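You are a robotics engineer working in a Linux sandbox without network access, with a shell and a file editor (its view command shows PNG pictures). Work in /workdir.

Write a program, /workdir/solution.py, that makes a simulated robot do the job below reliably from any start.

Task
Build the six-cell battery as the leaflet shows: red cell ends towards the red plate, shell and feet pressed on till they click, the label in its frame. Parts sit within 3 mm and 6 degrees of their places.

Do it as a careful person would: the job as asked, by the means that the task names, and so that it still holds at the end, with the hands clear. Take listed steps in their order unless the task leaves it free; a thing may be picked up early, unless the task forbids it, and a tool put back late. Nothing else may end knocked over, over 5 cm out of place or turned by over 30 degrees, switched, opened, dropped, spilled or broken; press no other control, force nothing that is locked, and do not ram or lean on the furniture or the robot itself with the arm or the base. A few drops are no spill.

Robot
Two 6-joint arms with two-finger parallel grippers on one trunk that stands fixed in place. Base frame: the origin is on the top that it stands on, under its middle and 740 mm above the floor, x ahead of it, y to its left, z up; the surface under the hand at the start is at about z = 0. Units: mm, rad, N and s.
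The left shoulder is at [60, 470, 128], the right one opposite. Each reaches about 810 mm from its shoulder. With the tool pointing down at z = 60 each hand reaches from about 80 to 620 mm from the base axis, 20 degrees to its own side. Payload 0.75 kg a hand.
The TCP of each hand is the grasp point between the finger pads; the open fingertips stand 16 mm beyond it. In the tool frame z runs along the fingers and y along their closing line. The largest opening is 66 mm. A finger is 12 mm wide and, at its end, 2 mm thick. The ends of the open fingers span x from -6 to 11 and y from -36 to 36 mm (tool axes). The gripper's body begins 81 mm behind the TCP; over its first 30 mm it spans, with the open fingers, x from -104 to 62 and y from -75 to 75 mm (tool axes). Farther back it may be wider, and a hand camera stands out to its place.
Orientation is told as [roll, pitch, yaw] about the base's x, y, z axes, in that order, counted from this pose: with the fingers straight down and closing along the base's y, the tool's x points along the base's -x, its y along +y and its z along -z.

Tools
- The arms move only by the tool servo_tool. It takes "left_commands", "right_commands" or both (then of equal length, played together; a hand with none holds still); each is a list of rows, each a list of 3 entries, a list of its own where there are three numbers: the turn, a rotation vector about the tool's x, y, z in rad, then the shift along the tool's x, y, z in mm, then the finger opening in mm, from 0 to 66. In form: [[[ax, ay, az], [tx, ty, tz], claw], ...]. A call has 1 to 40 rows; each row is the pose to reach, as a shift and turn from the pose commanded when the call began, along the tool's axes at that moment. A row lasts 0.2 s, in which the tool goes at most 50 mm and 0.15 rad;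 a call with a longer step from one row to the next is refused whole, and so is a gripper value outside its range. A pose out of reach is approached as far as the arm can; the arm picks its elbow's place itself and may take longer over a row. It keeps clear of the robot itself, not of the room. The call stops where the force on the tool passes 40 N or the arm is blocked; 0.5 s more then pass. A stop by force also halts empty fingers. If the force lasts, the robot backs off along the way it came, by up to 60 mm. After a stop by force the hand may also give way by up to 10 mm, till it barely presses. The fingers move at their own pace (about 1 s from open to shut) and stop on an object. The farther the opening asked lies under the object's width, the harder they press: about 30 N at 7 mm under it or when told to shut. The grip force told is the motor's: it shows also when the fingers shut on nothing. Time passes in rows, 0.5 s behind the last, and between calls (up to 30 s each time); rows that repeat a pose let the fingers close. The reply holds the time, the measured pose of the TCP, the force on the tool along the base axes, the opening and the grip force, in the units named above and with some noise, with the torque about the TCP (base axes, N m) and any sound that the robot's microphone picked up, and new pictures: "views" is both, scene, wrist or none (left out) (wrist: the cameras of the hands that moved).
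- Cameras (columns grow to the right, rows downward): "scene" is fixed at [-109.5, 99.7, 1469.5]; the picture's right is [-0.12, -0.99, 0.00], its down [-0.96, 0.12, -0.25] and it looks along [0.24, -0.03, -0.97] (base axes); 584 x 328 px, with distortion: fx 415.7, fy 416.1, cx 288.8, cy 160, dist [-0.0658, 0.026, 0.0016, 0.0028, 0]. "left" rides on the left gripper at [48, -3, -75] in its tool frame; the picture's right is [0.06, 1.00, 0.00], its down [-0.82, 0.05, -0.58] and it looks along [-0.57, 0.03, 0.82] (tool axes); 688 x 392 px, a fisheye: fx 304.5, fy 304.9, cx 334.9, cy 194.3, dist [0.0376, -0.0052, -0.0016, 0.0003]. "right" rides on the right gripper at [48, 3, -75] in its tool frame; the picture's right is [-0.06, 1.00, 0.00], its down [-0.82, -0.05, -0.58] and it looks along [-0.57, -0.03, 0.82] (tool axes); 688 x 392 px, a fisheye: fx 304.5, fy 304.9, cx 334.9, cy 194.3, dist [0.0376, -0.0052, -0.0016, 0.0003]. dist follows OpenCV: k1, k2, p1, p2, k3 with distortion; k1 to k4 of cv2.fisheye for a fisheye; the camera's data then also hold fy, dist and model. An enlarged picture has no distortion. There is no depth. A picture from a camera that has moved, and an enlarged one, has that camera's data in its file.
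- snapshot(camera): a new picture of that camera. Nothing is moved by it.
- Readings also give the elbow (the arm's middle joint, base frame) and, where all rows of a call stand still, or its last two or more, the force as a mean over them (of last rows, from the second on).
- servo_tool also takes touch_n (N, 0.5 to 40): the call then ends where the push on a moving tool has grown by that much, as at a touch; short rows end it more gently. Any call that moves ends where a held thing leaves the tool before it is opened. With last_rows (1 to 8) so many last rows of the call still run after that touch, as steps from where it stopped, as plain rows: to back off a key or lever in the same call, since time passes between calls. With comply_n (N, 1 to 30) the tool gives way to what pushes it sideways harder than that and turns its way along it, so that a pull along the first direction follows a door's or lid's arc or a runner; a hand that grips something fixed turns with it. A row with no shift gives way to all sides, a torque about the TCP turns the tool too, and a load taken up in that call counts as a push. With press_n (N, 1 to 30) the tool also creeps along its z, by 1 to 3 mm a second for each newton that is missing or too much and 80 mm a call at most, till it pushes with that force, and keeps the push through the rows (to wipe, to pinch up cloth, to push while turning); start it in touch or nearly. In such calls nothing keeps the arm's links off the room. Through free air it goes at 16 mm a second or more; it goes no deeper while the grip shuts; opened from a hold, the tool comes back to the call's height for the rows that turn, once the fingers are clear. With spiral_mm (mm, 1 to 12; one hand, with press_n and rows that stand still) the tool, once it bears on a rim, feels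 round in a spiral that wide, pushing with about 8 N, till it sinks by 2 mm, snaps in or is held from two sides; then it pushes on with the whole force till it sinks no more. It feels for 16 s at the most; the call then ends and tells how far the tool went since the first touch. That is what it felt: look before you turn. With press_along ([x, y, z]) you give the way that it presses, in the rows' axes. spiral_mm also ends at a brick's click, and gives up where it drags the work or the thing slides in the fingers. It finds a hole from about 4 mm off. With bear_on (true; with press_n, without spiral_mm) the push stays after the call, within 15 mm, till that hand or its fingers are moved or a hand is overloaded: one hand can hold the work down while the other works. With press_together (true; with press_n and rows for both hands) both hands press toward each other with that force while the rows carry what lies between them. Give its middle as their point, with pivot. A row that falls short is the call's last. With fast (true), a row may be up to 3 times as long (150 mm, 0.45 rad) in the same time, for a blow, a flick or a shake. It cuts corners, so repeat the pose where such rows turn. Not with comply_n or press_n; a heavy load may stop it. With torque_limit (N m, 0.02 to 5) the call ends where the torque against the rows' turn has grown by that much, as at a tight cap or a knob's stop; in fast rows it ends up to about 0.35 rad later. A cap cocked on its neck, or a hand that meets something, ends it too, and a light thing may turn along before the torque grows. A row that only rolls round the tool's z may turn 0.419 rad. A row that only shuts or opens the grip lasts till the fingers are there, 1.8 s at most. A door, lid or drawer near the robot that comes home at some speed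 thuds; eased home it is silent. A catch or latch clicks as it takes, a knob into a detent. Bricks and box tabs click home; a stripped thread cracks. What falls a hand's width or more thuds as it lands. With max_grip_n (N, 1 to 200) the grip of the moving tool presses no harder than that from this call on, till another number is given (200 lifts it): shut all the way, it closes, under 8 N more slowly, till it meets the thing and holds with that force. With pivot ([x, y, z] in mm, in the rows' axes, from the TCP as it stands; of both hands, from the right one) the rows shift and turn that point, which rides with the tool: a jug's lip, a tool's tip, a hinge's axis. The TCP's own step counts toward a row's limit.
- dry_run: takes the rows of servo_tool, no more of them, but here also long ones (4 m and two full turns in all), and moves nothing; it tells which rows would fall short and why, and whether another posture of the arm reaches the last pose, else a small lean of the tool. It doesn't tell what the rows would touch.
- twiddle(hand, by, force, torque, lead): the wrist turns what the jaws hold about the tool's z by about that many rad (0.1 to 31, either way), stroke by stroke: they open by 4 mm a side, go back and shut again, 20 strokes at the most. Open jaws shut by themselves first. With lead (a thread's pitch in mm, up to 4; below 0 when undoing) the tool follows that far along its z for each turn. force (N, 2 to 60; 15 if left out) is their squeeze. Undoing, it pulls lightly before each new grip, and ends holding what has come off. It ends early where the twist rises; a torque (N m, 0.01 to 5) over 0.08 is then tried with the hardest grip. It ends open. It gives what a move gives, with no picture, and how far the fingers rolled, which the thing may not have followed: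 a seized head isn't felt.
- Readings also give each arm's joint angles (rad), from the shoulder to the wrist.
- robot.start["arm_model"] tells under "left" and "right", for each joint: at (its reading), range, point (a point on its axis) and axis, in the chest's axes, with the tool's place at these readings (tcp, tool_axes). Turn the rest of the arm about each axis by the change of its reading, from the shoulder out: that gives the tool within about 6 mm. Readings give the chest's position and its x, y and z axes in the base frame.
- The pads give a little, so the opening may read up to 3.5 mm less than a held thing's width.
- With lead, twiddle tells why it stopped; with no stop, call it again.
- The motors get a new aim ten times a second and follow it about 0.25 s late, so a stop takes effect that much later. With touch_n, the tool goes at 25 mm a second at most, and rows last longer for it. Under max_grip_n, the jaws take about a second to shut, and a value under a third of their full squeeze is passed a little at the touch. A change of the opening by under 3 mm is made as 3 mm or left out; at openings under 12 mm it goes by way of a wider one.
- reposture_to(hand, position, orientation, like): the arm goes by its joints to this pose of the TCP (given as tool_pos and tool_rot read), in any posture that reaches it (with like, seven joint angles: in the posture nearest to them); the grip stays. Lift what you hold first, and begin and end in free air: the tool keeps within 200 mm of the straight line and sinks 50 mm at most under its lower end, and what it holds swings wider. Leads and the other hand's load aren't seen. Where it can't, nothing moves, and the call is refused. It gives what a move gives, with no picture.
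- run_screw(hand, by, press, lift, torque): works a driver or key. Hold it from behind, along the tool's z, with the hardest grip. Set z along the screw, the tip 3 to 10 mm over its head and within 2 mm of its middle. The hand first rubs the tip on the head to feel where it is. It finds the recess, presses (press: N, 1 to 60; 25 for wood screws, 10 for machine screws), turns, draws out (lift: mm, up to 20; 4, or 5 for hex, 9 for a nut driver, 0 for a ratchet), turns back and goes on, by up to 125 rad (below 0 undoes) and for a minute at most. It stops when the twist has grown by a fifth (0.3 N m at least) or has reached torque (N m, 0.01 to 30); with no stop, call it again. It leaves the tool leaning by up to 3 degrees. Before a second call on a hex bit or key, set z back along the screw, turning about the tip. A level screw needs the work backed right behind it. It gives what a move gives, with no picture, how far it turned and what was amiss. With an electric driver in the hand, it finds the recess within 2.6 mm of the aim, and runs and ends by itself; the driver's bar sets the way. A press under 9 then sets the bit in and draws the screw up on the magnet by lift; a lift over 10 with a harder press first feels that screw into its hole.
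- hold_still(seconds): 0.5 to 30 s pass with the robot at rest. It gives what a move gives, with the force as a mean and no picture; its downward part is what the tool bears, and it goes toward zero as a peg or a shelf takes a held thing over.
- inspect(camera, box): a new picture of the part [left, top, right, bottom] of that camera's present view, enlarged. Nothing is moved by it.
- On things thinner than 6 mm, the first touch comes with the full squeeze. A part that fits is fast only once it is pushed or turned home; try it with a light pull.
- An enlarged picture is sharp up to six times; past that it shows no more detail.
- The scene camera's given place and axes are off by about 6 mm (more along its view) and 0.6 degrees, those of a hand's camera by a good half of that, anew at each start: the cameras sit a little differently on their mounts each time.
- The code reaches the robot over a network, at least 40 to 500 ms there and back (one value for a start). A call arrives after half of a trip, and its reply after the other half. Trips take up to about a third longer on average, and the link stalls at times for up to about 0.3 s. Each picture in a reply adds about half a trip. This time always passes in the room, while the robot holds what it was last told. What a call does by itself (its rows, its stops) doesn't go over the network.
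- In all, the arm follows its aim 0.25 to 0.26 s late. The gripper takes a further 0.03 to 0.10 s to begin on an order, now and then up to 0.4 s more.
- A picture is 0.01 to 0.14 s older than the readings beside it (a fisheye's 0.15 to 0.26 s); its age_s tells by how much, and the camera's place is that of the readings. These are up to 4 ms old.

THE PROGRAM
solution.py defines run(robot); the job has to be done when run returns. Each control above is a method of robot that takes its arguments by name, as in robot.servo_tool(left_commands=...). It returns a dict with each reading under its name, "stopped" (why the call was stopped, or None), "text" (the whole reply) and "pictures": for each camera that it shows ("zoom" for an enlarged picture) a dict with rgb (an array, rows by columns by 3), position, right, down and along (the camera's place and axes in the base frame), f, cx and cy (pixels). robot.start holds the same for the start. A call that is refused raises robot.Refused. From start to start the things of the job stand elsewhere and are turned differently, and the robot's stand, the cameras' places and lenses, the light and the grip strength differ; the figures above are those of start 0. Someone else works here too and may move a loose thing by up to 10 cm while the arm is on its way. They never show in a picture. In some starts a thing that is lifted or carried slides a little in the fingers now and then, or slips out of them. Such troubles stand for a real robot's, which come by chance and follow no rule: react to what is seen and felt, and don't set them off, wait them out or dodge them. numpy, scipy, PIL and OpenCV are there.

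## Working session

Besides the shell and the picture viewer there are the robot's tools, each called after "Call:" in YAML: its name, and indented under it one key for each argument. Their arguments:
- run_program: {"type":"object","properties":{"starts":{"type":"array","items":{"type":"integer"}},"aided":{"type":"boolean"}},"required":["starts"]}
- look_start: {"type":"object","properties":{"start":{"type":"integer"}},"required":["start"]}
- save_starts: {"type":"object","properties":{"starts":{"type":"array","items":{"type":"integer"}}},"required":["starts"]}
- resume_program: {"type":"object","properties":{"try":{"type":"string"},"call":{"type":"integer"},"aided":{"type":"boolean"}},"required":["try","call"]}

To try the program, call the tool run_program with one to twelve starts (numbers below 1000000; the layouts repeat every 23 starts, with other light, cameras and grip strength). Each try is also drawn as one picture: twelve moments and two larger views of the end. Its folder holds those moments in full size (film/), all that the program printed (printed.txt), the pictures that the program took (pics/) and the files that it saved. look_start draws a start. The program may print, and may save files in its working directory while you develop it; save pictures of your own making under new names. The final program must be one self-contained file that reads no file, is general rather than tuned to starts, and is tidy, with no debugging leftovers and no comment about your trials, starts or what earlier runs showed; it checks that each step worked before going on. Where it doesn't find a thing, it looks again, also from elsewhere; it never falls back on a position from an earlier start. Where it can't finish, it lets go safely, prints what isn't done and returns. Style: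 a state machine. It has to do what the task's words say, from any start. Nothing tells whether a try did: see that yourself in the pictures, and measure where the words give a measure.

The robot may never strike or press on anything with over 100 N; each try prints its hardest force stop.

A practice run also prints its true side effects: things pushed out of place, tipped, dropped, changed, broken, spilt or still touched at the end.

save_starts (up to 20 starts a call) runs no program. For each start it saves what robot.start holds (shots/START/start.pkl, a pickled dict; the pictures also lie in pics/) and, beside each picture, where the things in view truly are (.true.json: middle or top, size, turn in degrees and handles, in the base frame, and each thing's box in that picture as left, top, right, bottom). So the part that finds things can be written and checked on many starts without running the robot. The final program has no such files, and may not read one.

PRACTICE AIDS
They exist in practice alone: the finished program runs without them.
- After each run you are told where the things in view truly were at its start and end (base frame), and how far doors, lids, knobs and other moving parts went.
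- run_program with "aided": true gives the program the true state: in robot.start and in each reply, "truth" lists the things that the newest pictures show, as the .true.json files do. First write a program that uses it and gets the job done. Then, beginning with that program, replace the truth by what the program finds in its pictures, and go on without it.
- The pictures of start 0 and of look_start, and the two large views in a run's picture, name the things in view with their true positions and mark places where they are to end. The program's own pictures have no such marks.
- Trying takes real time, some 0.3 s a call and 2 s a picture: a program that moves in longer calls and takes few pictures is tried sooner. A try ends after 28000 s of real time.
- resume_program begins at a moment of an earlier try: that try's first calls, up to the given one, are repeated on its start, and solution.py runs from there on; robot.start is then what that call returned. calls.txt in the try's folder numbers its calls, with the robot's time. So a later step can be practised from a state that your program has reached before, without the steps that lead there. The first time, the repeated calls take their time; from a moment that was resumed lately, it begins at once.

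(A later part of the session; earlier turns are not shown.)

```bash
cd /workdir && cat dev/src/60_job.py dev/exp/debug.py dev/build.sh
```

```text
# --------------------------------------------------------------------------- the job

# Views of the jig, for the right arm: distance, yaw, pitch, roll, and how far towards the arm's own side.
HIGH_VIEWS = ((260, 0, 0.3, -0.2, 40), (200, 0, 0, 0.1, 0), (190, 0.9, 0.2, 0, 30), (250, 1.57, -0.1, 0, 30),
              (200, 1.57, 0.3, 0, 30), (300, 0.6, 0, 0.3, 0), (190, -0.7, 0.1, 0.3, 30), (240, -1.2, 0.35, 0, 60))
LOW_VIEWS = ((140, -1.57, 0, 0, 0), (140, -1.57, 0, 0, 60), (135, 0, 0, 0, 30), (140, 1.57, 0, 0, -30),
             (140, 1.57, 0, 0, 40), (135, 2.9, 0, 0, 30))
# Places of the left hand, and its pitch, from which it sees its half of the bench.
SURVEY = (((330, 470, 270), 0.3), ((410, 380, 290), -0.05), ((380, 150, 270), -0.1), ((260, 170, 260), 0.3),
          ((160, 190, 270), 0.45))
KINDS = (BLACK_PLATE, RED_PLATE, BOARD, CONNECTOR, CELL, SHELL, FOOT)
PATIENCE = 8  # mishaps in a row after which the job is given up


class Job:
    """The state machine. Each state is a method that returns the next state, or None at the end."""

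    def __init__(self, robot):
        self.robot, self.bench = robot, Bench()
        self.arms = [Worker(robot, side, self.bench) for side in ('left', 'right')]
        self.arms[0].fellow, self.arms[1].fellow = self.arms[::-1]
        self.calibration = Calibration(self.arms)
        self.seat, self.part, self.arm, self.goal = None, None, None, None
        self.doubted, self.missing, self.mishaps, self.failed, self.reviewed = [], None, 0, None, False

    def run(self, state):
        while state is not None:
            try:
                state = state()
            except (Trouble, self.robot.Refused) as trouble:
                print('Trouble:', trouble)
                self.mishaps += 1
                self.failed = self.failed if state == self.recover else state.__name__
                state = self.recover if self.mishaps <= PATIENCE else self.finish

    def use(self, arm):
        arm.fellow.park()
        self.arm = arm
        return arm

    # ---- getting to know the place

    def view_jig(self, arm, views, lowest):
        for distance, yaw, pitch, roll, aside in views:
            for extra in (0, 30, 60, 90):
                point = self.calibration.jig[:3, 3] + (0, arm.sign * (aside + extra), FLOOR)
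                tool = sighting(point, distance, -arm.sign * yaw, pitch, -arm.sign * roll)
                if tool[2, 3] > lowest and arm.can_go(tool):
                    arm.travel(tool)
                    self.calibration.add(arm.look())
                    break

    def find_jig(self):
        """Each arm finds the jig's marks, views them from all round, and then looks at its own fingers."""
        for arm in self.arms[::-1]:
            self.use(arm)
            for x, y in ((280, 120), (280, 20), (280, 220), (360, 100), (220, 100)):
                arm.travel(tool_pose((x, arm.sign * y, 190), 0, 0.2))
                if self.calibration.add(arm.look()):
                    break
            else:
                raise Trouble('the jig is not found')
            self.view_jig(arm, HIGH_VIEWS, 100)
            arm.travel(tool_pose((250, arm.sign * 280, 150), 0, 0.3))
            for opening in (22, 66):
                arm.grip(opening)
                self.robot.hold_still(seconds=0.5)
                self.calibration.add_fingers(arm.zoom((215, 75, 455, 235)))
        self.calibration.solve()
        self.bench.jig = self.calibration.jig
        return self.survey

    def survey(self):
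        """Looks over the whole bench, and notes the leaflet, the dispenser and the parts."""
        views = []
        for arm in self.arms:
            self.use(arm)
            for (x, y, z), pitch in SURVEY[::-1]:
                arm.travel(tool_pose((x, arm.sign * y, z), 0, pitch))
                views.append(arm.look())
                self.bench.note_bare(views[-1])
        self.bench.find_edges()
        self.bench.find_leaflet(views)
        labels = [fit for view in views for fit in find(view, LABEL, self.bench.may_lie, DISPENSER_TOP)]
        if not labels:
            raise Trouble('the label is not found')
        best = max(labels, key=lambda fit: fit.score)
        self.bench.note(LABEL, best)
        self.bench.note_dispenser(best.pose)
        for kind in KINDS:
            for view in views:
                self.note_all(view, kind)
        return self.refine

    def note_all(self, view, kind):
        for fit in find(view, kind, lambda place: self.bench.may_lie(place) and not self.bench.in_jig(place)):
            doubted = any(other is kind and np.linalg.norm(place - fit.pose[:3, 3]) < 15 for other, place in self.doubted)
            if fit.score > kind.sure + (0.1 if doubted else -0.15):
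                self.bench.note(kind, fit)

    def refine(self):
        """Views the marks from the height at which the hands will work."""
        for arm in self.arms[::-1]:
            self.view_jig(self.use(arm), LOW_VIEWS, 50)
        self.calibration.solve()
        self.bench.jig = self.calibration.jig
        return self.choose

    # ---- what to do next

    def choose(self):
        """The next seat of the leaflet, and for it the part that lies farthest to the same side."""
        self.seat = next((seat for seat in self.bench.seats if seat.part is None), None)
        if self.seat is None:
            return self.finish
        seats = self.bench.open_seats(self.seat.kind)
        parts = sorted(self.bench.loose(self.seat.kind), key=lambda part: -part.score)[:len(seats)]
        if not parts or self.missing is not None:
            return self.search
        parts = [part for part in parts if part.score > part.kind.sure] or parts[:1]
        side = np.sign(self.seat.pose[0, 3] - np.mean([seat.pose[0, 3] for seat in seats]))
        if self.part not in parts:
            self.part = max(parts, key=lambda part: -side * part.place[1])
        if self.part.kind is SHELL and not self.reviewed:
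            return self.review
        return self.take_label if self.part.kind is LABEL else self.fetch

    def look_over(self, place, kind):
        arm = self.use(self.arms[int(place[1] < 0)])
        arm.grip(66)
        for turns in ((0, 0.5, -0.5, 1.0, -1.0), (1.3, -1.3, 2.0, -2.0)):
            tool = arm.vantage(place * (1, 1, 0), 300, 0, turns, slant=0.15)
            if tool is not None:
                arm.travel(tool)
                self.note_all(arm.zoom_on(place[None] * (1, 1, 0), 125), kind)

    def search(self):
        """Looks for a missing part: where it was last, beside its fellows, and then all over the bench."""
        kind = self.seat.kind
        places = [] if self.missing is None else [self.missing]
        places += [part.place for part in self.bench.parts if kind in PLATES and part.kind in PLATES and part.seat is None]
        places += [np.array([x, y, 0.0]) for y in (300, 500, 100, -100, -300, -500) for x in (390, 170)]
        self.missing = None
        for place in places:
            self.look_over(place, kind)
            if any(part.score > kind.sure for part in self.bench.loose(kind)):
                return self.choose
        if self.bench.loose(kind):
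            return self.choose
        self.doubted = []
        raise Trouble('no %s is found' % kind.name)

    # ---- moving one part

    def plan(self, planner, arms):
        plan = planner.best(self.part.pose, arms)
        if plan.arm is None:
            self.doubt()
            raise Trouble('the %s is out of reach' % self.part.kind.name)
        return plan

    def doubt(self):
        self.bench.forget([self.part])
        self.doubted.append((self.part.kind, self.part.place))
        if self.part.score > self.part.kind.sure:
            self.missing = self.part.place

    def fetch(self):
        """Measures the part from two sides, takes it and lifts it."""
        part, kind = self.part, self.part.kind
        plan = self.plan(Planner(self.bench, self.arms, part, self.seat), self.arms)
        arm = self.use(plan.arm)
        arm.grip(66)
        views = [arm.side_view(kind, part.pose, part.pose @ plan.turn @ plan.hold)]
        fit = locate(views[0], kind, part.pose)
        if fit.score < kind.sure:
            self.doubt()
            return self.choose
        part.pose, part.score = fit.pose, fit.score
        self.bench.forget([other for other in self.bench.overlapping(kind, part.pose) if other is not part])
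        plan = self.plan(Planner(self.bench, self.arms, part, self.seat), [arm])
        arm.travel(shifted(part.pose @ plan.turn @ plan.hold, UP * HOVER))
        views.append(arm.picture_of(kind, part.pose))
        fit = Fit(kind.shape, views, part.pose, spread_of(kind, 1.5)).run()
        if min(rating(kind.shape, view, fit.pose) for view in views) < kind.sure - 0.22:
            raise Trouble('the %s is not where it was' % kind.name)
        part.pose, self.goal = fit.pose, plan.goal
        arm.take(part, part.pose @ plan.turn, plan.hold)
        arm.rise(HOVER + 6)
        return self.hand_over if part.toppled else self.relay if plan.goal is None else self.insert

    def relay(self):
        """Stands the part on a bare spot from where it can be taken to its seat."""
        frame = Planner(self.bench, self.arms, self.part, self.seat).resting_place(self.arm, inverse(self.arm.in_hand))
        if frame is None:
            raise Trouble('there is no room to put the %s down' % self.part.kind.name)
        self.arm.set_down(frame)
        return self.fetch

    def hand_over(self):
        """Passes a toppled part to the other hand, which takes it by its faces."""
        giver, taker, part, kind = self.arm, self.arm.fellow, self.part, self.part.kind
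        giver.travel(giver.tool_for(self.goal))
        giver.measure_load()
        frame = giver.pose @ giver.in_hand
        along = -np.sign(inverse(giver.in_hand)[0, 3]) * handing_place(kind)
        hold = min((holding(along, kind.tips, yaw) for yaw in (0, np.pi)), key=lambda hold: taker.cost(frame @ hold, 20, []))
        taker.grip(40)
        taker.move(frame @ hold @ pose((0, 0, -90)))
        taker.move(frame @ hold @ pose((0, 0, -HOVER)), 12.0)
        views = [taker.picture_of(kind, frame), giver.picture_of(kind, frame)]
        part.pose = Fit(kind.shape, views, frame, spread_of(kind, 1.5)).run().pose
        taker.take(part, part.pose, hold)
        giver.let_go(14.0)
        giver.back_off(70)
        self.use(taker)
        planner = Planner(self.bench, self.arms, part, self.seat)
        cost, self.goal = planner.putting(taker, hold)
        return self.insert if cost < planner.least + RELAY else self.relay

    def insert(self):
        """Brings the held part over its seat, lowers it in and lets go."""
        arm, kind = self.arm, self.part.kind
        arm.sounds = ''
        arm.travel(shifted(arm.tool_for(self.goal), UP * (kind.entry + 8)))
        (arm.tuck_in if kind is CELL else arm.slot_in)(self.goal)
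        arm.let_go(6.0)
        arm.rise(HOVER)
        return self.check

    def check(self):
        """Looks from two sides whether the part lies in its seat; if it lies askew, it is taken anew."""
        arm, part, kind = self.arm, self.part, self.part.kind
        arm.grip(66)
        views = [arm.picture_of(kind, self.goal), arm.side_view(kind, self.goal, arm.pose)]
        fit = Fit(kind.shape, views, self.goal, spread_of(kind, 2.0)).run()
        part.pose, error = fit.pose, inverse(self.goal) @ fit.pose
        if fit.score < kind.sure - 0.15:
            self.doubt()
            raise Trouble('the %s is not seen in its seat' % kind.name)
        tilt = abs(error[2, 0]) * kind.half[0]
        if np.abs(error[:2, 3]).max() > 2.6 or error[2, 3] + tilt > kind.release + kind.play + 3:
            raise Trouble('the %s lies askew' % kind.name)
        return self.press

    def press_on(self, frame, force, done):
        """Presses on that spot with the tips of the fingers."""
        yaws = (0, np.pi) if self.part.kind is CELL else (np.pi / 2, -np.pi / 2, 0, np.pi)
        tools = [frame @ holding(0, -3 * abs(lean), yaw, lean) for lean in LEANS[:7] for yaw in yaws]
        cost, tool = cheapest((self.arm.cost(tool, 0, list(self.bench.fixtures.values())) + rank / 2, tool) for rank, tool in enumerate(tools))
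        if cost == np.inf:
            raise Trouble('the %s cannot be pressed' % self.part.kind.name)
        return self.arm.press(tool, force, done)

    def press(self):
        """Presses the part home: the shell and the feet until they click, the others until they are down."""
        arm, part, kind = self.arm, self.part, self.part.kind
        arm.grip(12 if kind is CELL else 0)
        top = self.goal @ pose(UP * (kind.half[2] - (2.0 if kind is CELL else 0)))
        if kind in (SHELL, FOOT):
            for along in (0, -65, 65) if kind is SHELL else (0, 0):
                if 'snap' not in arm.sounds:
                    self.press_on(top @ pose((along, 0, -1)), kind.force, lambda height: 'snap' in arm.sounds)
            if 'snap' not in arm.sounds:
                raise Trouble('the %s does not click' % kind.name)
        elif self.press_on(top, kind.force, lambda height: height < 0.7) > 2.0:
            raise Trouble('the %s does not go home' % kind.name)
        return self.accept

    def accept(self):
        self.part.seat, self.seat.part, self.part.pose, self.mishaps = self.seat, self.part, self.goal, 0
        return self.choose

    def review(self):
        """Looks over the inside once more before it is closed."""
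        for bay in BAYS:
            middle = apply(self.bench.jig, (bay, 0, 25))
            arm = self.use(min(self.arms, key=lambda arm: np.linalg.norm(arm.chain.shoulder - self.bench.jig[:3, 3])))
            arm.grip(66)
            tool = arm.vantage(middle, 190, 0, (0, 0.3, -0.3), slant=0.05)
            arm.travel(tool)
            arm.zoom_on(middle[None], 60)
        self.reviewed = True
        return self.choose

    # ---- the label

    def take_label(self):
        return None

    # ---- the end, and mishaps

    def recover(self):
        """Gets the hands clear after a mishap and decides how to go on."""
        for arm in self.arms:
            if arm.held is not None and not arm.grips(arm.held.kind, inverse(arm.in_hand)):
                self.bench.forget([arm.held])
                arm.held, self.missing = None, arm.pose[:3, 3]
            if arm.pose[2, 3] < CARRY - 5:
                arm.grip(0 if arm.held else arm.width + 8)
                arm.rise(min(CARRY - arm.pose[2, 3], 35))
        if self.seat is None:
            return getattr(self, self.failed)
        return self.relay if self.arm.held else self.choose

    def finish(self):
        for arm in self.arms:
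            arm.park()
        for seat in self.bench.seats:
            if seat.part is None:
                print('Not done: the %s of step %d' % (seat.kind.name, seat.step))


def run(robot):
    job = Job(robot)
    job.run(job.find_jig)
import pickle as _pickle, sys as _sys, time as _time, zlib as _zlib, base64 as _b64, io as _io, traceback as _tb
np.set_printoptions(precision=1, suppress=True, linewidth=200)
class D: calls = 0; t = 0; views = 0; job = None; truth = []; stop_at = None; state = ''; troubles = 0; said = set(); only = None
def log(*a):
    import re
    with open('log.txt', 'a') as f: print(re.sub(r'(?<=\S) +', ' ', ' '.join(map(str, a))).replace('[ ', '['), file=f)
def six(T): return np.r_[T[:3, 3], np.degrees(rotation_vector(T[:3, :3]))]
class Spy:
    def __init__(s, robot): s.r = robot; s.start = robot.start; s.Refused = robot.Refused
    def __getattr__(s, name):
        def call(**k):
            D.calls += 1
            r = getattr(s.r, name)(**k); D.t = r.get('t', D.t)
            if r.get('truth'): D.truth = r['truth']
            extra = [l for l in r['text'].split('\n') if not l.startswith(('t:', 'left_', 'right_', 'chest')) and 'picture' not in l and 'truth' not in l and 'joints allow' not in l and l.strip() not in ('', 'taken')]
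            extra = [l for l in extra if not l.startswith(('stops so far', 'hardest press')) or l not in D.said]; D.said.update(extra)
            if extra and name != 'inspect': log('      #%d %s: %s' % (D.calls, name, ' | '.join(extra)[:260]))
            return r
        return call
def keep(view, tag):
    d = {k: v for k, v in view.__dict__.items() if k not in ('arm', 'maps', 'lens')}
    d.update(side=view.arm.side, tag=tag, t=D.t, rgb=cv2.imencode('.jpg', view.rgb, [cv2.IMWRITE_JPEG_QUALITY, 97, cv2.IMWRITE_JPEG_SAMPLING_FACTOR, cv2.IMWRITE_JPEG_SAMPLING_FACTOR_444])[1], truth=D.truth, jig=D.job.calibration.jig if D.job else None)
    with open('views.pkl', 'ab') as f: _pickle.dump(d, f)
def wrap_method(cls, name, after):
    old = getattr(cls, name)
    def new(self, *a, **k):
        r = old(self, *a, **k); after(self, r, *a, **k); return r
    setattr(cls, name, new)
def _view(self, v, *a):
    v.id = D.views; D.views += 1; keep(v, D.state)
wrap_method(Arm, 'view', _view)
KIND_OF = {id(k.shape): k for k in (BLACK_PLATE, WHITE_PLATE, RED_PLATE, BOARD, CONNECTOR, CELL, SHELL, FOOT, LABEL)}
def truth_of(kind, place):
    word = {'upper shell': 'upper', 'board': 'protection'}.get(kind.name, kind.name.split()[0])
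    T = [t for t in D.truth if word in t['name']]
    return min(T, key=lambda t: np.linalg.norm(place - t['centre'])) if T else None
def note_fit(fit, caller):
    kind = KIND_OF.get(id(fit.shape))
    if kind is None or not fit.views: return log('    fit', caller, 'no view') if kind else None
    hand = np.allclose(fit.views[0].tool, np.eye(4))
    with open('fits.pkl', 'ab') as f: _pickle.dump(dict(kind=kind.name, ids=[v.id for v in fit.views], pose=fit.pose, guess=fit.guess, hand=hand, caller=caller, score=fit.score, spread=fit.spread), f)
    t = None if hand else truth_of(kind, fit.pose[:3, 3])
    log('    fit %s v%s %.2f (%.2f %.2f)' % (caller, [v.id for v in fit.views], fit.score, fit.lines, fit.colours), 'moved', six(inverse(fit.guess) @ fit.pose),
        *(['each', ['%.2f' % rating(fit.shape, v, fit.pose) for v in fit.views]] if len(fit.views) > 1 else []),
        *(['vs truth', fit.pose[:3, 3] - t['centre'], 'tilt', t['tilt']] if t else []))
_run = Fit.run
def run_fit(self, *a, **k):
    _run(self, *a, **k); caller = _sys._getframe(1).f_code.co_name
    if caller not in ('find', '<genexpr>', 'locate', '<listcomp>'): note_fit(self, caller)
    return self
Fit.run = run_fit
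_locate = locate
def locate(*a, **k):
    fit = _locate(*a, **k); note_fit(fit, 'locate'); return fit
wrap_method(Arm, 'settle', lambda s, r, T, *a, **k: log('    settle', s.side[0], six(pose((s.pose - T)[:3, 3], s.pose[:3, :3] @ T[:3, :3].T)), '#%d' % D.calls))
wrap_method(Arm, 'descend', lambda s, r, T, *a, **k: log('    descend', (s.pose - T)[:3, 3], 'F', s.force, '#%d' % D.calls))
wrap_method(Arm, 'push', lambda s, r, T, F, *a, **k: log('    push %.0f' % F, (s.pose - T)[:3, 3], 'F', s.force, '#%d' % D.calls))
wrap_method(Arm, 'grip', lambda s, r, w: log('    grip', s.side[0], round(w, 1), '->', s.width) if w < 66 else None)
def _plan(s, p, *a):
    log('    plan %s %.1f at' % (p.arm.side, p.cost), s.part.place, 'hold', apply(p.hold, TIP), 'lean %.2f roll %.2f' % (np.arccos(min(1, abs(p.hold[2, 2]))), np.arccos(min(1, p.turn[2, 2]))), 'relay' if p.goal is None else '')
wrap_method(Job, 'plan', _plan)
class _P(_pickle.Pickler):
    def persistent_id(s, o):
        if isinstance(o, Spy): return 'robot'
        if isinstance(o, Kind): return 'kind:' + o.name
        if isinstance(o, type) and o.__module__ == Job.__module__: return 'class:' + o.__name__
    def reducer_override(s, o):
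        if isinstance(o, View):
            d = dict(o.__dict__, maps={}, rgb=np.zeros(o.rgb.shape, np.uint8)); return object.__new__, (View,), d
        return NotImplemented
def checkpoint(job, name):
    f = _io.BytesIO(); _P(f).dump(job)
    with open('ckpt.pkl', 'ab') as g: _pickle.dump((D.calls, name, D.views, _zlib.compress(f.getvalue())), g)
def restore(robot, blob):
    class U(_pickle.Unpickler):
        def persistent_load(s, i):
            return robot if i == 'robot' else globals()[i[6:]] if i.startswith('class') else next(k for k in KIND_OF.values() if k.name == i[5:])
    return U(_io.BytesIO(_zlib.decompress(blob))).load()
STATES = [n for n in 'find_jig survey refine choose search fetch relay hand_over insert check press take_label lay_label smooth_label release_label recover review accept finish'.split() if hasattr(Job, n)]
def _state(name):
    old = getattr(Job, name)
    def new(self):
        D.state = name
        if name not in ('choose', 'accept'):
            log('#%d t%.0f cpu%.0f %s %s' % (D.calls, D.t, _time.process_time(), name, '' if self.seat is None else '%s %s' % (self.seat.kind.name, self.seat.pose[:2, 3])))
        checkpoint(self, name)
        if D.stop_at and D.stop_at(self, name): return None
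        try: r = old(self)
        except Exception as e:
            log('  !!', repr(e), '<-', ' '.join(f.name for f in _tb.extract_tb(e.__traceback__) if f.name != 'new')); raise
        if name in ('find_jig', 'refine'):
            c = self.calibration; m = c.residuals(c.values)[0] * 0.4
            log('    jig', c.jig[:3, 3], np.degrees(yaw_of(c.jig)).round(2), 'views', [len(c.sightings[a]) for a in self.arms], 'fingers', [len(c.tips[a]) for a in self.arms], 'med %.2f rms %.2f' % (np.median(abs(m)), m.std()))
        if name in ('survey', 'search'):
            log('    parts', ', '.join('%s %.2f (%d %d)%s' % (p.kind.name, p.score, *p.place[:2], ' T' * bool(p.toppled)) for p in self.bench.parts if p.seat is None), '| leaflet', 'leaflet' in self.bench.fixtures)
        return r
    new.__name__ = name
    setattr(Job, name, new)
for _n in STATES: _state(_n)
RESUME = None
def begin(robot):
    robot = Spy(robot)
    if RESUME is None:
        D.job = Job(robot); return D.job, D.job.find_jig
    D.calls, name, D.views, blob = _pickle.loads(_b64.b64decode(RESUME))
    D.job = restore(robot, blob); return D.job, getattr(D.job, name)
def run(robot):
    job, state = begin(robot)
    job.run(state)
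    print('calls', D.calls, 't', D.t, 'cpu %.0f' % _time.process_time())
#!/bin/bash
# build.sh            -> final program
# build.sh d [files] [RUNDIR:CALL[:state]] [-e 'python']  -> with debug harness
cd /workdir
python3 - "$@" <<'PY'
import sys,glob,pickle,base64
parts=[open(f).read().strip('\n') for f in sorted(glob.glob('dev/src/*.py'))]
lib='\n\n\n'.join(parts)+'\n'
open('dev/lib.py','w').write(lib)
args=sys.argv[1:]
if args:
    lib+='\n\n'+open('dev/exp/debug.py').read()
    args=args[1:]
    while args:
        f=args.pop(0)
        if f=='-e': lib+='\n'+args.pop(0)+'\n'
        elif ':' in f:
            run,call,*name=f.split(':'); g=open(glob.glob(f'runs/{run}*/ckpt.pkl')[0],'rb'); C=[]
            while True:
                try: C.append(pickle.load(g))
                except EOFError: break
            c=[c for c in C if c[0]==int(call) and (not name or c[1]==name[0])][0]; print('resume at',c[:3])
            lib+='\nRESUME = %r\n'%base64.b64encode(pickle.dumps(c)).decode()
        else: lib+='\n\n'+open(f).read()
open('solution.py','w').write(lib)
PY
python3 -m py_compile solution.py && wc -l solution.py
```

```bash
cd /workdir && dev/build.sh d
```

```text
2015 solution.py
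```

Call:
run_program:
  starts: [6,0,9,10]
  aided: true

```text
start 6: the program ran to its end; ended at 1367 s after 729 calls; force stops 0; side effects: none; picture: runs/024_start6/film.png
truly, at the start (base frame, mm): round cell middle [172.0, -87.0, 9.0], turned 138.0 degrees; round cell middle [133.0, -6.0, 9.0], turned -138.0 degrees; round cell middle [352.0, 369.0, 12.0], turned 116.0 degrees; round cell middle [464.0, 322.0, 9.0], turned 59.0 degrees; round cell middle [-16.0, 122.0, 9.0], turned 127.0 degrees; round cell middle [159.0, 73.0, 9.0], turned 76.0 degrees; black contact plate middle [387.0, 201.0, 15.0], turned -87.0 degrees; white contact plate middle [382.0, 301.0, 15.0], turned -87.0 degrees; white contact plate middle [390.0, 151.0, 15.0], turned -87.0 degrees; red contact plate middle [384.0, 251.0, 15.0], turned -87.0 degrees; green protection board middle [474.0, -472.0, 3.0], turned -104.0 degrees; yellow connector middle [147.0, -257.0, 9.0], turned 173.0 degrees; rating label middle [375.0, -129.0, 75.0], turned -95.0 degrees; upper shell middle [453.0, -356.0, 16.0], turned 178.0 degrees; rubber foot middle [120.0, -349.0, 4.0], turned -172.0 degrees; rubber foot middle [363.0, -254.0, 4.0], turned 7.0 degrees
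truly, at the end (base frame, mm): round cell middle [283.0, -171.0, 19.0], turned -90.0 degrees; round cell middle [260.0, -171.0, 19.0], turned -90.0 degrees; round cell middle [354.0, 370.0, 12.0], turned 116.0 degrees; round cell middle [464.0, 322.0, 9.0], turned 59.0 degrees; round cell middle [-16.0, 122.0, 9.0], turned 127.0 degrees; round cell middle [282.0, -100.0, 19.0], turned -90.0 degrees; black contact plate middle [271.0, 6.0, 19.0], turned -90.0 degrees; white contact plate middle [271.0, -64.0, 19.0], turned 90.0 degrees; white contact plate middle [271.0, -135.0, 19.0], turned 90.0 degrees; red contact plate middle [271.0, -205.0, 19.0], turned 90.0 degrees; green protection board middle [298.0, -70.0, 19.0], turned 90.0 degrees; yellow connector middle [298.0, -170.0, 21.0], turned -90.0 degrees; rating label middle [375.0, -129.0, 75.0], turned -95.0 degrees; upper shell middle [453.0, -356.0, 16.0], turned 178.0 degrees; rubber foot middle [120.0, -349.0, 4.0], turned -172.0 degrees; rubber foot middle [363.0, -254.0, 4.0], turned 7.0 degrees
Trouble: the white plate does not go into its seat
Trouble: the right arm has no clear way
Trouble: the right arm has no clear way
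Trouble: the right arm has no clear way
Trouble: the right arm has no clear way
Trouble: the right arm has no clear way
Trouble: the right arm has no clear way
Trouble: the right arm has no clear way
Trouble: the right arm has no clear way
Trouble: the right arm has no clear way
Not done: the cell of step 4
Not done: the cell of step 4
Not done: the cell of step 4
Not done: the upper shell of step 5
Not done: the foot of step 6
Not done: the foot of step 6
Not done: the label of step 7
calls 729 t 1367.5 cpu 86

start 0: the program ran to its end; ended at 1640 s after 863 calls; force stops 0; side effects: none; picture: runs/024_start0/film.png
truly, at the start (base frame, mm): round cell middle [141.0, -19.0, 9.0], turned 21.0 degrees; round cell middle [407.0, 22.0, 9.0], turned 133.0 degrees; round cell middle [251.0, 324.0, 17.0], turned -148.0 degrees; round cell middle [125.0, 132.0, 13.0], turned -140.0 degrees; round cell middle [393.0, -103.0, 9.0], turned -81.0 degrees; round cell middle [142.0, -144.0, 9.0], turned 109.0 degrees; black contact plate middle [335.0, 178.0, 15.0], turned -110.0 degrees; white contact plate middle [369.0, 273.0, 15.0], turned -110.0 degrees; white contact plate middle [319.0, 131.0, 15.0], turned -110.0 degrees; red contact plate middle [352.0, 226.0, 15.0], turned -110.0 degrees; green protection board middle [72.0, -256.0, 9.0], turned -105.0 degrees; yellow connector middle [178.0, -255.0, 9.0], turned 159.0 degrees; rating label middle [463.0, -133.0, 75.0], turned -79.0 degrees; upper shell middle [441.0, -372.0, 16.0], turned 82.0 degrees; rubber foot middle [317.0, -449.0, 10.0], turned 34.0 degrees; rubber foot middle [354.0, -235.0, 4.0], turned 129.0 degrees
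truly, at the end (base frame, mm): round cell middle [283.0, -99.0, 19.0], turned -90.0 degrees; round cell middle [260.0, -28.0, 19.0], turned -90.0 degrees; round cell middle [260.0, -170.0, 19.0], turned -90.0 degrees; round cell middle [282.0, -171.0, 19.0], turned -90.0 degrees; white contact plate middle [271.0, -135.0, 19.0], turned 90.0 degrees; green protection board middle [298.0, -70.0, 19.0], turned -90.0 degrees; yellow connector middle [298.0, -170.0, 20.0], turned 90.0 degrees; rating label middle [463.0, -133.0, 75.0], turned -79.0 degrees; upper shell middle [276.0, -100.0, 26.0], turned 90.0 degrees; rubber foot middle [276.0, -190.0, 36.0], turned 41.0 degrees; rubber foot middle [275.0, -10.0, 36.0], turned -178.0 degrees; lower shell middle [276.0, -100.0, 15.0], turned -90.0 degrees; label feeder middle [500.0, -126.0, 38.0], turned -79.0 degrees; parts board middle [332.0, -433.0, 6.0], turned -84.0 degrees; parts board middle [276.0, 226.0, 7.0], turned -110.0 degrees; leaflet middle [584.0, 213.0, 133.0], turned -90.0 degrees
Trouble: the fingers do not get round the foot
calls 863 t 1639.9 cpu 89

start 9: the program ran to its end; ended at 1695 s after 770 calls; force stops 0; side effects: none; picture: runs/024_start9/film.png
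truly, at the start (base frame, mm): round cell middle [222.0, 367.0, 9.0], turned -171.0 degrees; round cell middle [220.0, 82.0, 15.0], turned -15.0 degrees; round cell middle [163.0, -59.0, 9.0], turned -180.0 degrees; round cell middle [178.0, -152.0, 9.0], turned -72.0 degrees; round cell middle [374.0, -16.0, 9.0], turned -55.0 degrees; round cell middle [109.0, 332.0, 9.0], turned 152.0 degrees; black contact plate middle [377.0, 165.0, 15.0], turned -90.0 degrees; white contact plate middle [377.0, 265.0, 15.0], turned -90.0 degrees; white contact plate middle [377.0, 115.0, 15.0], turned -90.0 degrees; red contact plate middle [377.0, 215.0, 15.0], turned -90.0 degrees; green protection board middle [138.0, -241.0, 9.0], turned -179.0 degrees; yellow connector middle [124.0, -362.0, 9.0], turned -12.0 degrees; rating label middle [464.0, -100.0, 75.0], turned -99.0 degrees; upper shell middle [460.0, -389.0, 15.0], turned 6.0 degrees; rubber foot middle [455.0, -219.0, 4.0], turned 66.0 degrees; rubber foot middle [265.0, -388.0, 10.0], turned 95.0 degrees
truly, at the end (base frame, mm): round cell middle [260.0, -100.0, 19.0], turned -90.0 degrees; round cell middle [261.0, -170.0, 19.0], turned -90.0 degrees; round cell middle [283.0, -170.0, 19.0], turned -90.0 degrees; round cell middle [282.0, -99.0, 19.0], turned -90.0 degrees; green protection board middle [297.0, -69.0, 19.0], turned -90.0 degrees; yellow connector middle [298.0, -169.0, 19.0], turned -90.0 degrees; rating label middle [464.0, -100.0, 75.0], turned -99.0 degrees; upper shell middle [276.0, -99.0, 26.0], turned 90.0 degrees; rubber foot middle [276.0, -9.0, 36.0], turned 76.0 degrees; rubber foot middle [276.0, -189.0, 36.0], turned 131.0 degrees; lower shell middle [276.0, -99.0, 15.0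], turned -90.0 degrees; parts board middle [311.0, -401.0, 6.0], turned -88.0 degrees; label feeder middle [502.0, -106.0, 38.0], turned -99.0 degrees; parts board middle [305.0, 191.0, 7.0], turned -90.0 degrees; leaflet middle [584.0, 200.0, 133.0], turned -90.0 degrees
calls 770 t 1694.9 cpu 82

start 10: the program crashed; ended at 1261 s after 650 calls; force stops 0; side effects: none; picture: runs/024_start10/film.png
truly, at the start (base frame, mm): round cell middle [101.0, 325.0, 9.0], turned -30.0 degrees; round cell middle [234.0, 300.0, 15.0], turned 22.0 degrees; round cell middle [65.0, 77.0, 9.0], turned 26.0 degrees; round cell middle [383.0, 483.0, 9.0], turned 107.0 degrees; round cell middle [368.0, 403.0, 15.0], turned -13.0 degrees; round cell middle [404.0, 113.0, 9.0], turned -85.0 degrees; black contact plate middle [377.0, 265.0, 15.0], turned -90.0 degrees; white contact plate middle [377.0, 365.0, 15.0], turned -90.0 degrees; white contact plate middle [377.0, 215.0, 15.0], turned -90.0 degrees; red contact plate middle [377.0, 315.0, 15.0], turned -90.0 degrees; green protection board middle [452.0, -127.0, 9.0], turned 43.0 degrees; yellow connector middle [415.0, -455.0, 15.0], turned 106.0 degrees; rating label middle [363.0, 0.0, 75.0], turned -88.0 degrees; upper shell middle [479.0, -316.0, 16.0], turned -38.0 degrees; rubber foot middle [191.0, -133.0, 4.0], turned -73.0 degrees; rubber foot middle [350.0, -391.0, 14.0], turned -107.0 degrees
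truly, at the end (base frame, mm): round cell middle [260.0, 0.0, 19.0], turned -90.0 degrees; round cell middle [283.0, 0.0, 19.0], turned -90.0 degrees; round cell middle [282.0, -71.0, 19.0], turned -90.0 degrees; round cell middle [283.0, 70.0, 19.0], turned -90.0 degrees; round cell middle [260.0, 71.0, 19.0], turned -90.0 degrees; round cell middle [260.0, -70.0, 19.0], turned -90.0 degrees; black contact plate middle [271.0, 106.0, 19.0], turned -90.0 degrees; white contact plate middle [271.0, 35.0, 19.0], turned -91.0 degrees; white contact plate middle [271.0, -35.0, 19.0], turned -90.0 degrees; red contact plate middle [271.0, -106.0, 19.0], turned -90.0 degrees; green protection board middle [297.0, 30.0, 19.0], turned 90.0 degrees; yellow connector middle [298.0, -70.0, 19.0], turned -90.0 degrees; rating label middle [335.0, -46.0, 9.0], turned -178.0 degrees; upper shell middle [479.0, -316.0, 16.0], turned -38.0 degrees; rubber foot middle [191.0, -133.0, 4.0], turned -73.0 degrees; rubber foot middle [350.0, -391.0, 14.0], turned -107.0 degrees
Trouble: stopped in row 7 (left hand): the held thing left the tool; the commanded pose is now the measured one
Trouble: stopped in row 6 (left hand): the held thing left the tool; the commanded pose is now the measured one
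Traceback (most recent call last):
  File "solution.py", line 2014, in run
    job.run(state)
    ~~~~~~~^^^^^^^
  File "solution.py", line 1616, in run
    state = state()
  File "solution.py", line 1993, in new
    try: r = old(self)
             ~~~^^^^^^
  File "solution.py", line 1868, in review
    arm.travel(tool)
    ~~~~~~~~~~^^^^^^
  File "solution.py", line 1426, in travel
    path = self.route(target)
  File "solution.py", line 1419, in route
    for route in self.routes(target):
                 ~~~~~~~~~~~^^^^^^^^
  File "solution.py", line 1403, in routes
    for height in np.unique(np.maximum((CARRY, 100, 135, 180, 240), min(self.pose[2, 3], target[2, 3]))):
                                                                                         ~~~~~~^^^^^^
TypeError: 'NoneType' object is not subscriptable
```

```bash
cd /workdir && ls runs | tail -5 && grep -n "!!" runs/024_*/log.txt | cut -c1-220 && grep -n "^#" runs/024_start6/log.txt | tail -40
```

```text
023_start9
024_start0
024_start10
024_start6
024_start9
runs/024_start0/log.txt:364:  !! Trouble('the fingers do not get round the foot') <- fetch take
runs/024_start10/log.txt:222:  !! Trouble('stopped in row 7 (left hand): the held thing left the tool; the commanded pose is now the measured one') <- fetch rise move follow play
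runs/024_start10/log.txt:279:  !! Trouble('stopped in row 6 (left hand): the held thing left the tool; the commanded pose is now the measured one') <- fetch rise move follow play
runs/024_start10/log.txt:306:  !! TypeError("'NoneType' object is not subscriptable") <- review travel route routes
runs/024_start6/log.txt:59:  !! Trouble('the white plate does not go into its seat') <- insert slot_in
runs/024_start6/log.txt:298:  !! Trouble('the right arm has no clear way') <- fetch side_view travel
runs/024_start6/log.txt:302:  !! Trouble('the right arm has no clear way') <- fetch side_view travel
runs/024_start6/log.txt:306:  !! Trouble('the right arm has no clear way') <- fetch side_view travel
runs/024_start6/log.txt:310:  !! Trouble('the right arm has no clear way') <- fetch side_view travel
runs/024_start6/log.txt:314:  !! Trouble('the right arm has no clear way') <- fetch side_view travel
runs/024_start6/log.txt:318:  !! Trouble('the right arm has no clear way') <- fetch side_view travel
runs/024_start6/log.txt:322:  !! Trouble('the right arm has no clear way') <- fetch side_view travel
runs/024_start6/log.txt:326:  !! Trouble('the right arm has no clear way') <- fetch side_view travel
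runs/024_start6/log.txt:330:  !! Trouble('the right arm has no clear way') <- fetch side_view travel
179:#498 t911 cpu50 hand_over board [-30. 22.2]
188:#515 t944 cpu52 relay board [-30. 22.2]
193:#525 t963 cpu53 fetch board [-30. 22.2]
202:#539 t992 cpu55 insert board [-30. 22.2]
207:#549 t1006 cpu56 check board [-30. 22.2]
209:#553 t1012 cpu57 press board [-30. 22.2]
213:#562 t1028 cpu57 fetch connector [70. 22.2]
222:#573 t1050 cpu59 insert connector [70. 22.2]
227:#593 t1081 cpu59 check connector [70. 22.2]
229:#597 t1088 cpu60 press connector [70. 22.2]
233:#604 t1106 cpu61 fetch cell [70. 7.]
242:#617 t1132 cpu62 insert cell [70. 7.]
248:#629 t1153 cpu62 check cell [70. 7.]
250:#633 t1159 cpu63 press cell [70. 7.]
254:#640 t1176 cpu64 fetch cell [70. -15.]
263:#652 t1203 cpu65 insert cell [70. -15.]
269:#663 t1222 cpu65 check cell [70. -15.]
271:#667 t1228 cpu66 press cell [70. -15.]
275:#676 t1250 cpu66 fetch cell [0. 7.]
284:#691 t1283 cpu68 insert cell [0. 7.]
290:#706 t1312 cpu68 check cell [0. 7.]
292:#710 t1318 cpu69 press cell [0. 7.]
296:#717 t1332 cpu69 fetch cell [0. -15.]
299:#718 t1335 cpu71 recover cell [0. -15.]
300:#720 t1339 cpu71 fetch cell [0. -15.]
303:#721 t1340 cpu73 recover cell [0. -15.]
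304:#721 t1340 cpu73 fetch cell [0. -15.]
307:#722 t1343 cpu74 recover cell [0. -15.]
308:#722 t1343 cpu75 fetch cell [0. -15.]
311:#723 t1346 cpu76 recover cell [0. -15.]
312:#723 t1346 cpu76 fetch cell [0. -15.]
315:#724 t1348 cpu78 recover cell [0. -15.]
316:#724 t1348 cpu78 fetch cell [0. -15.]
319:#725 t1351 cpu80 recover cell [0. -15.]
320:#725 t1351 cpu80 fetch cell [0. -15.]
323:#726 t1354 cpu82 recover cell [0. -15.]
324:#726 t1354 cpu82 fetch cell [0. -15.]
327:#727 t1357 cpu83 recover cell [0. -15.]
328:#727 t1357 cpu84 fetch cell [0. -15.]
331:#728 t1360 cpu85 finish cell [0. -15.]
```

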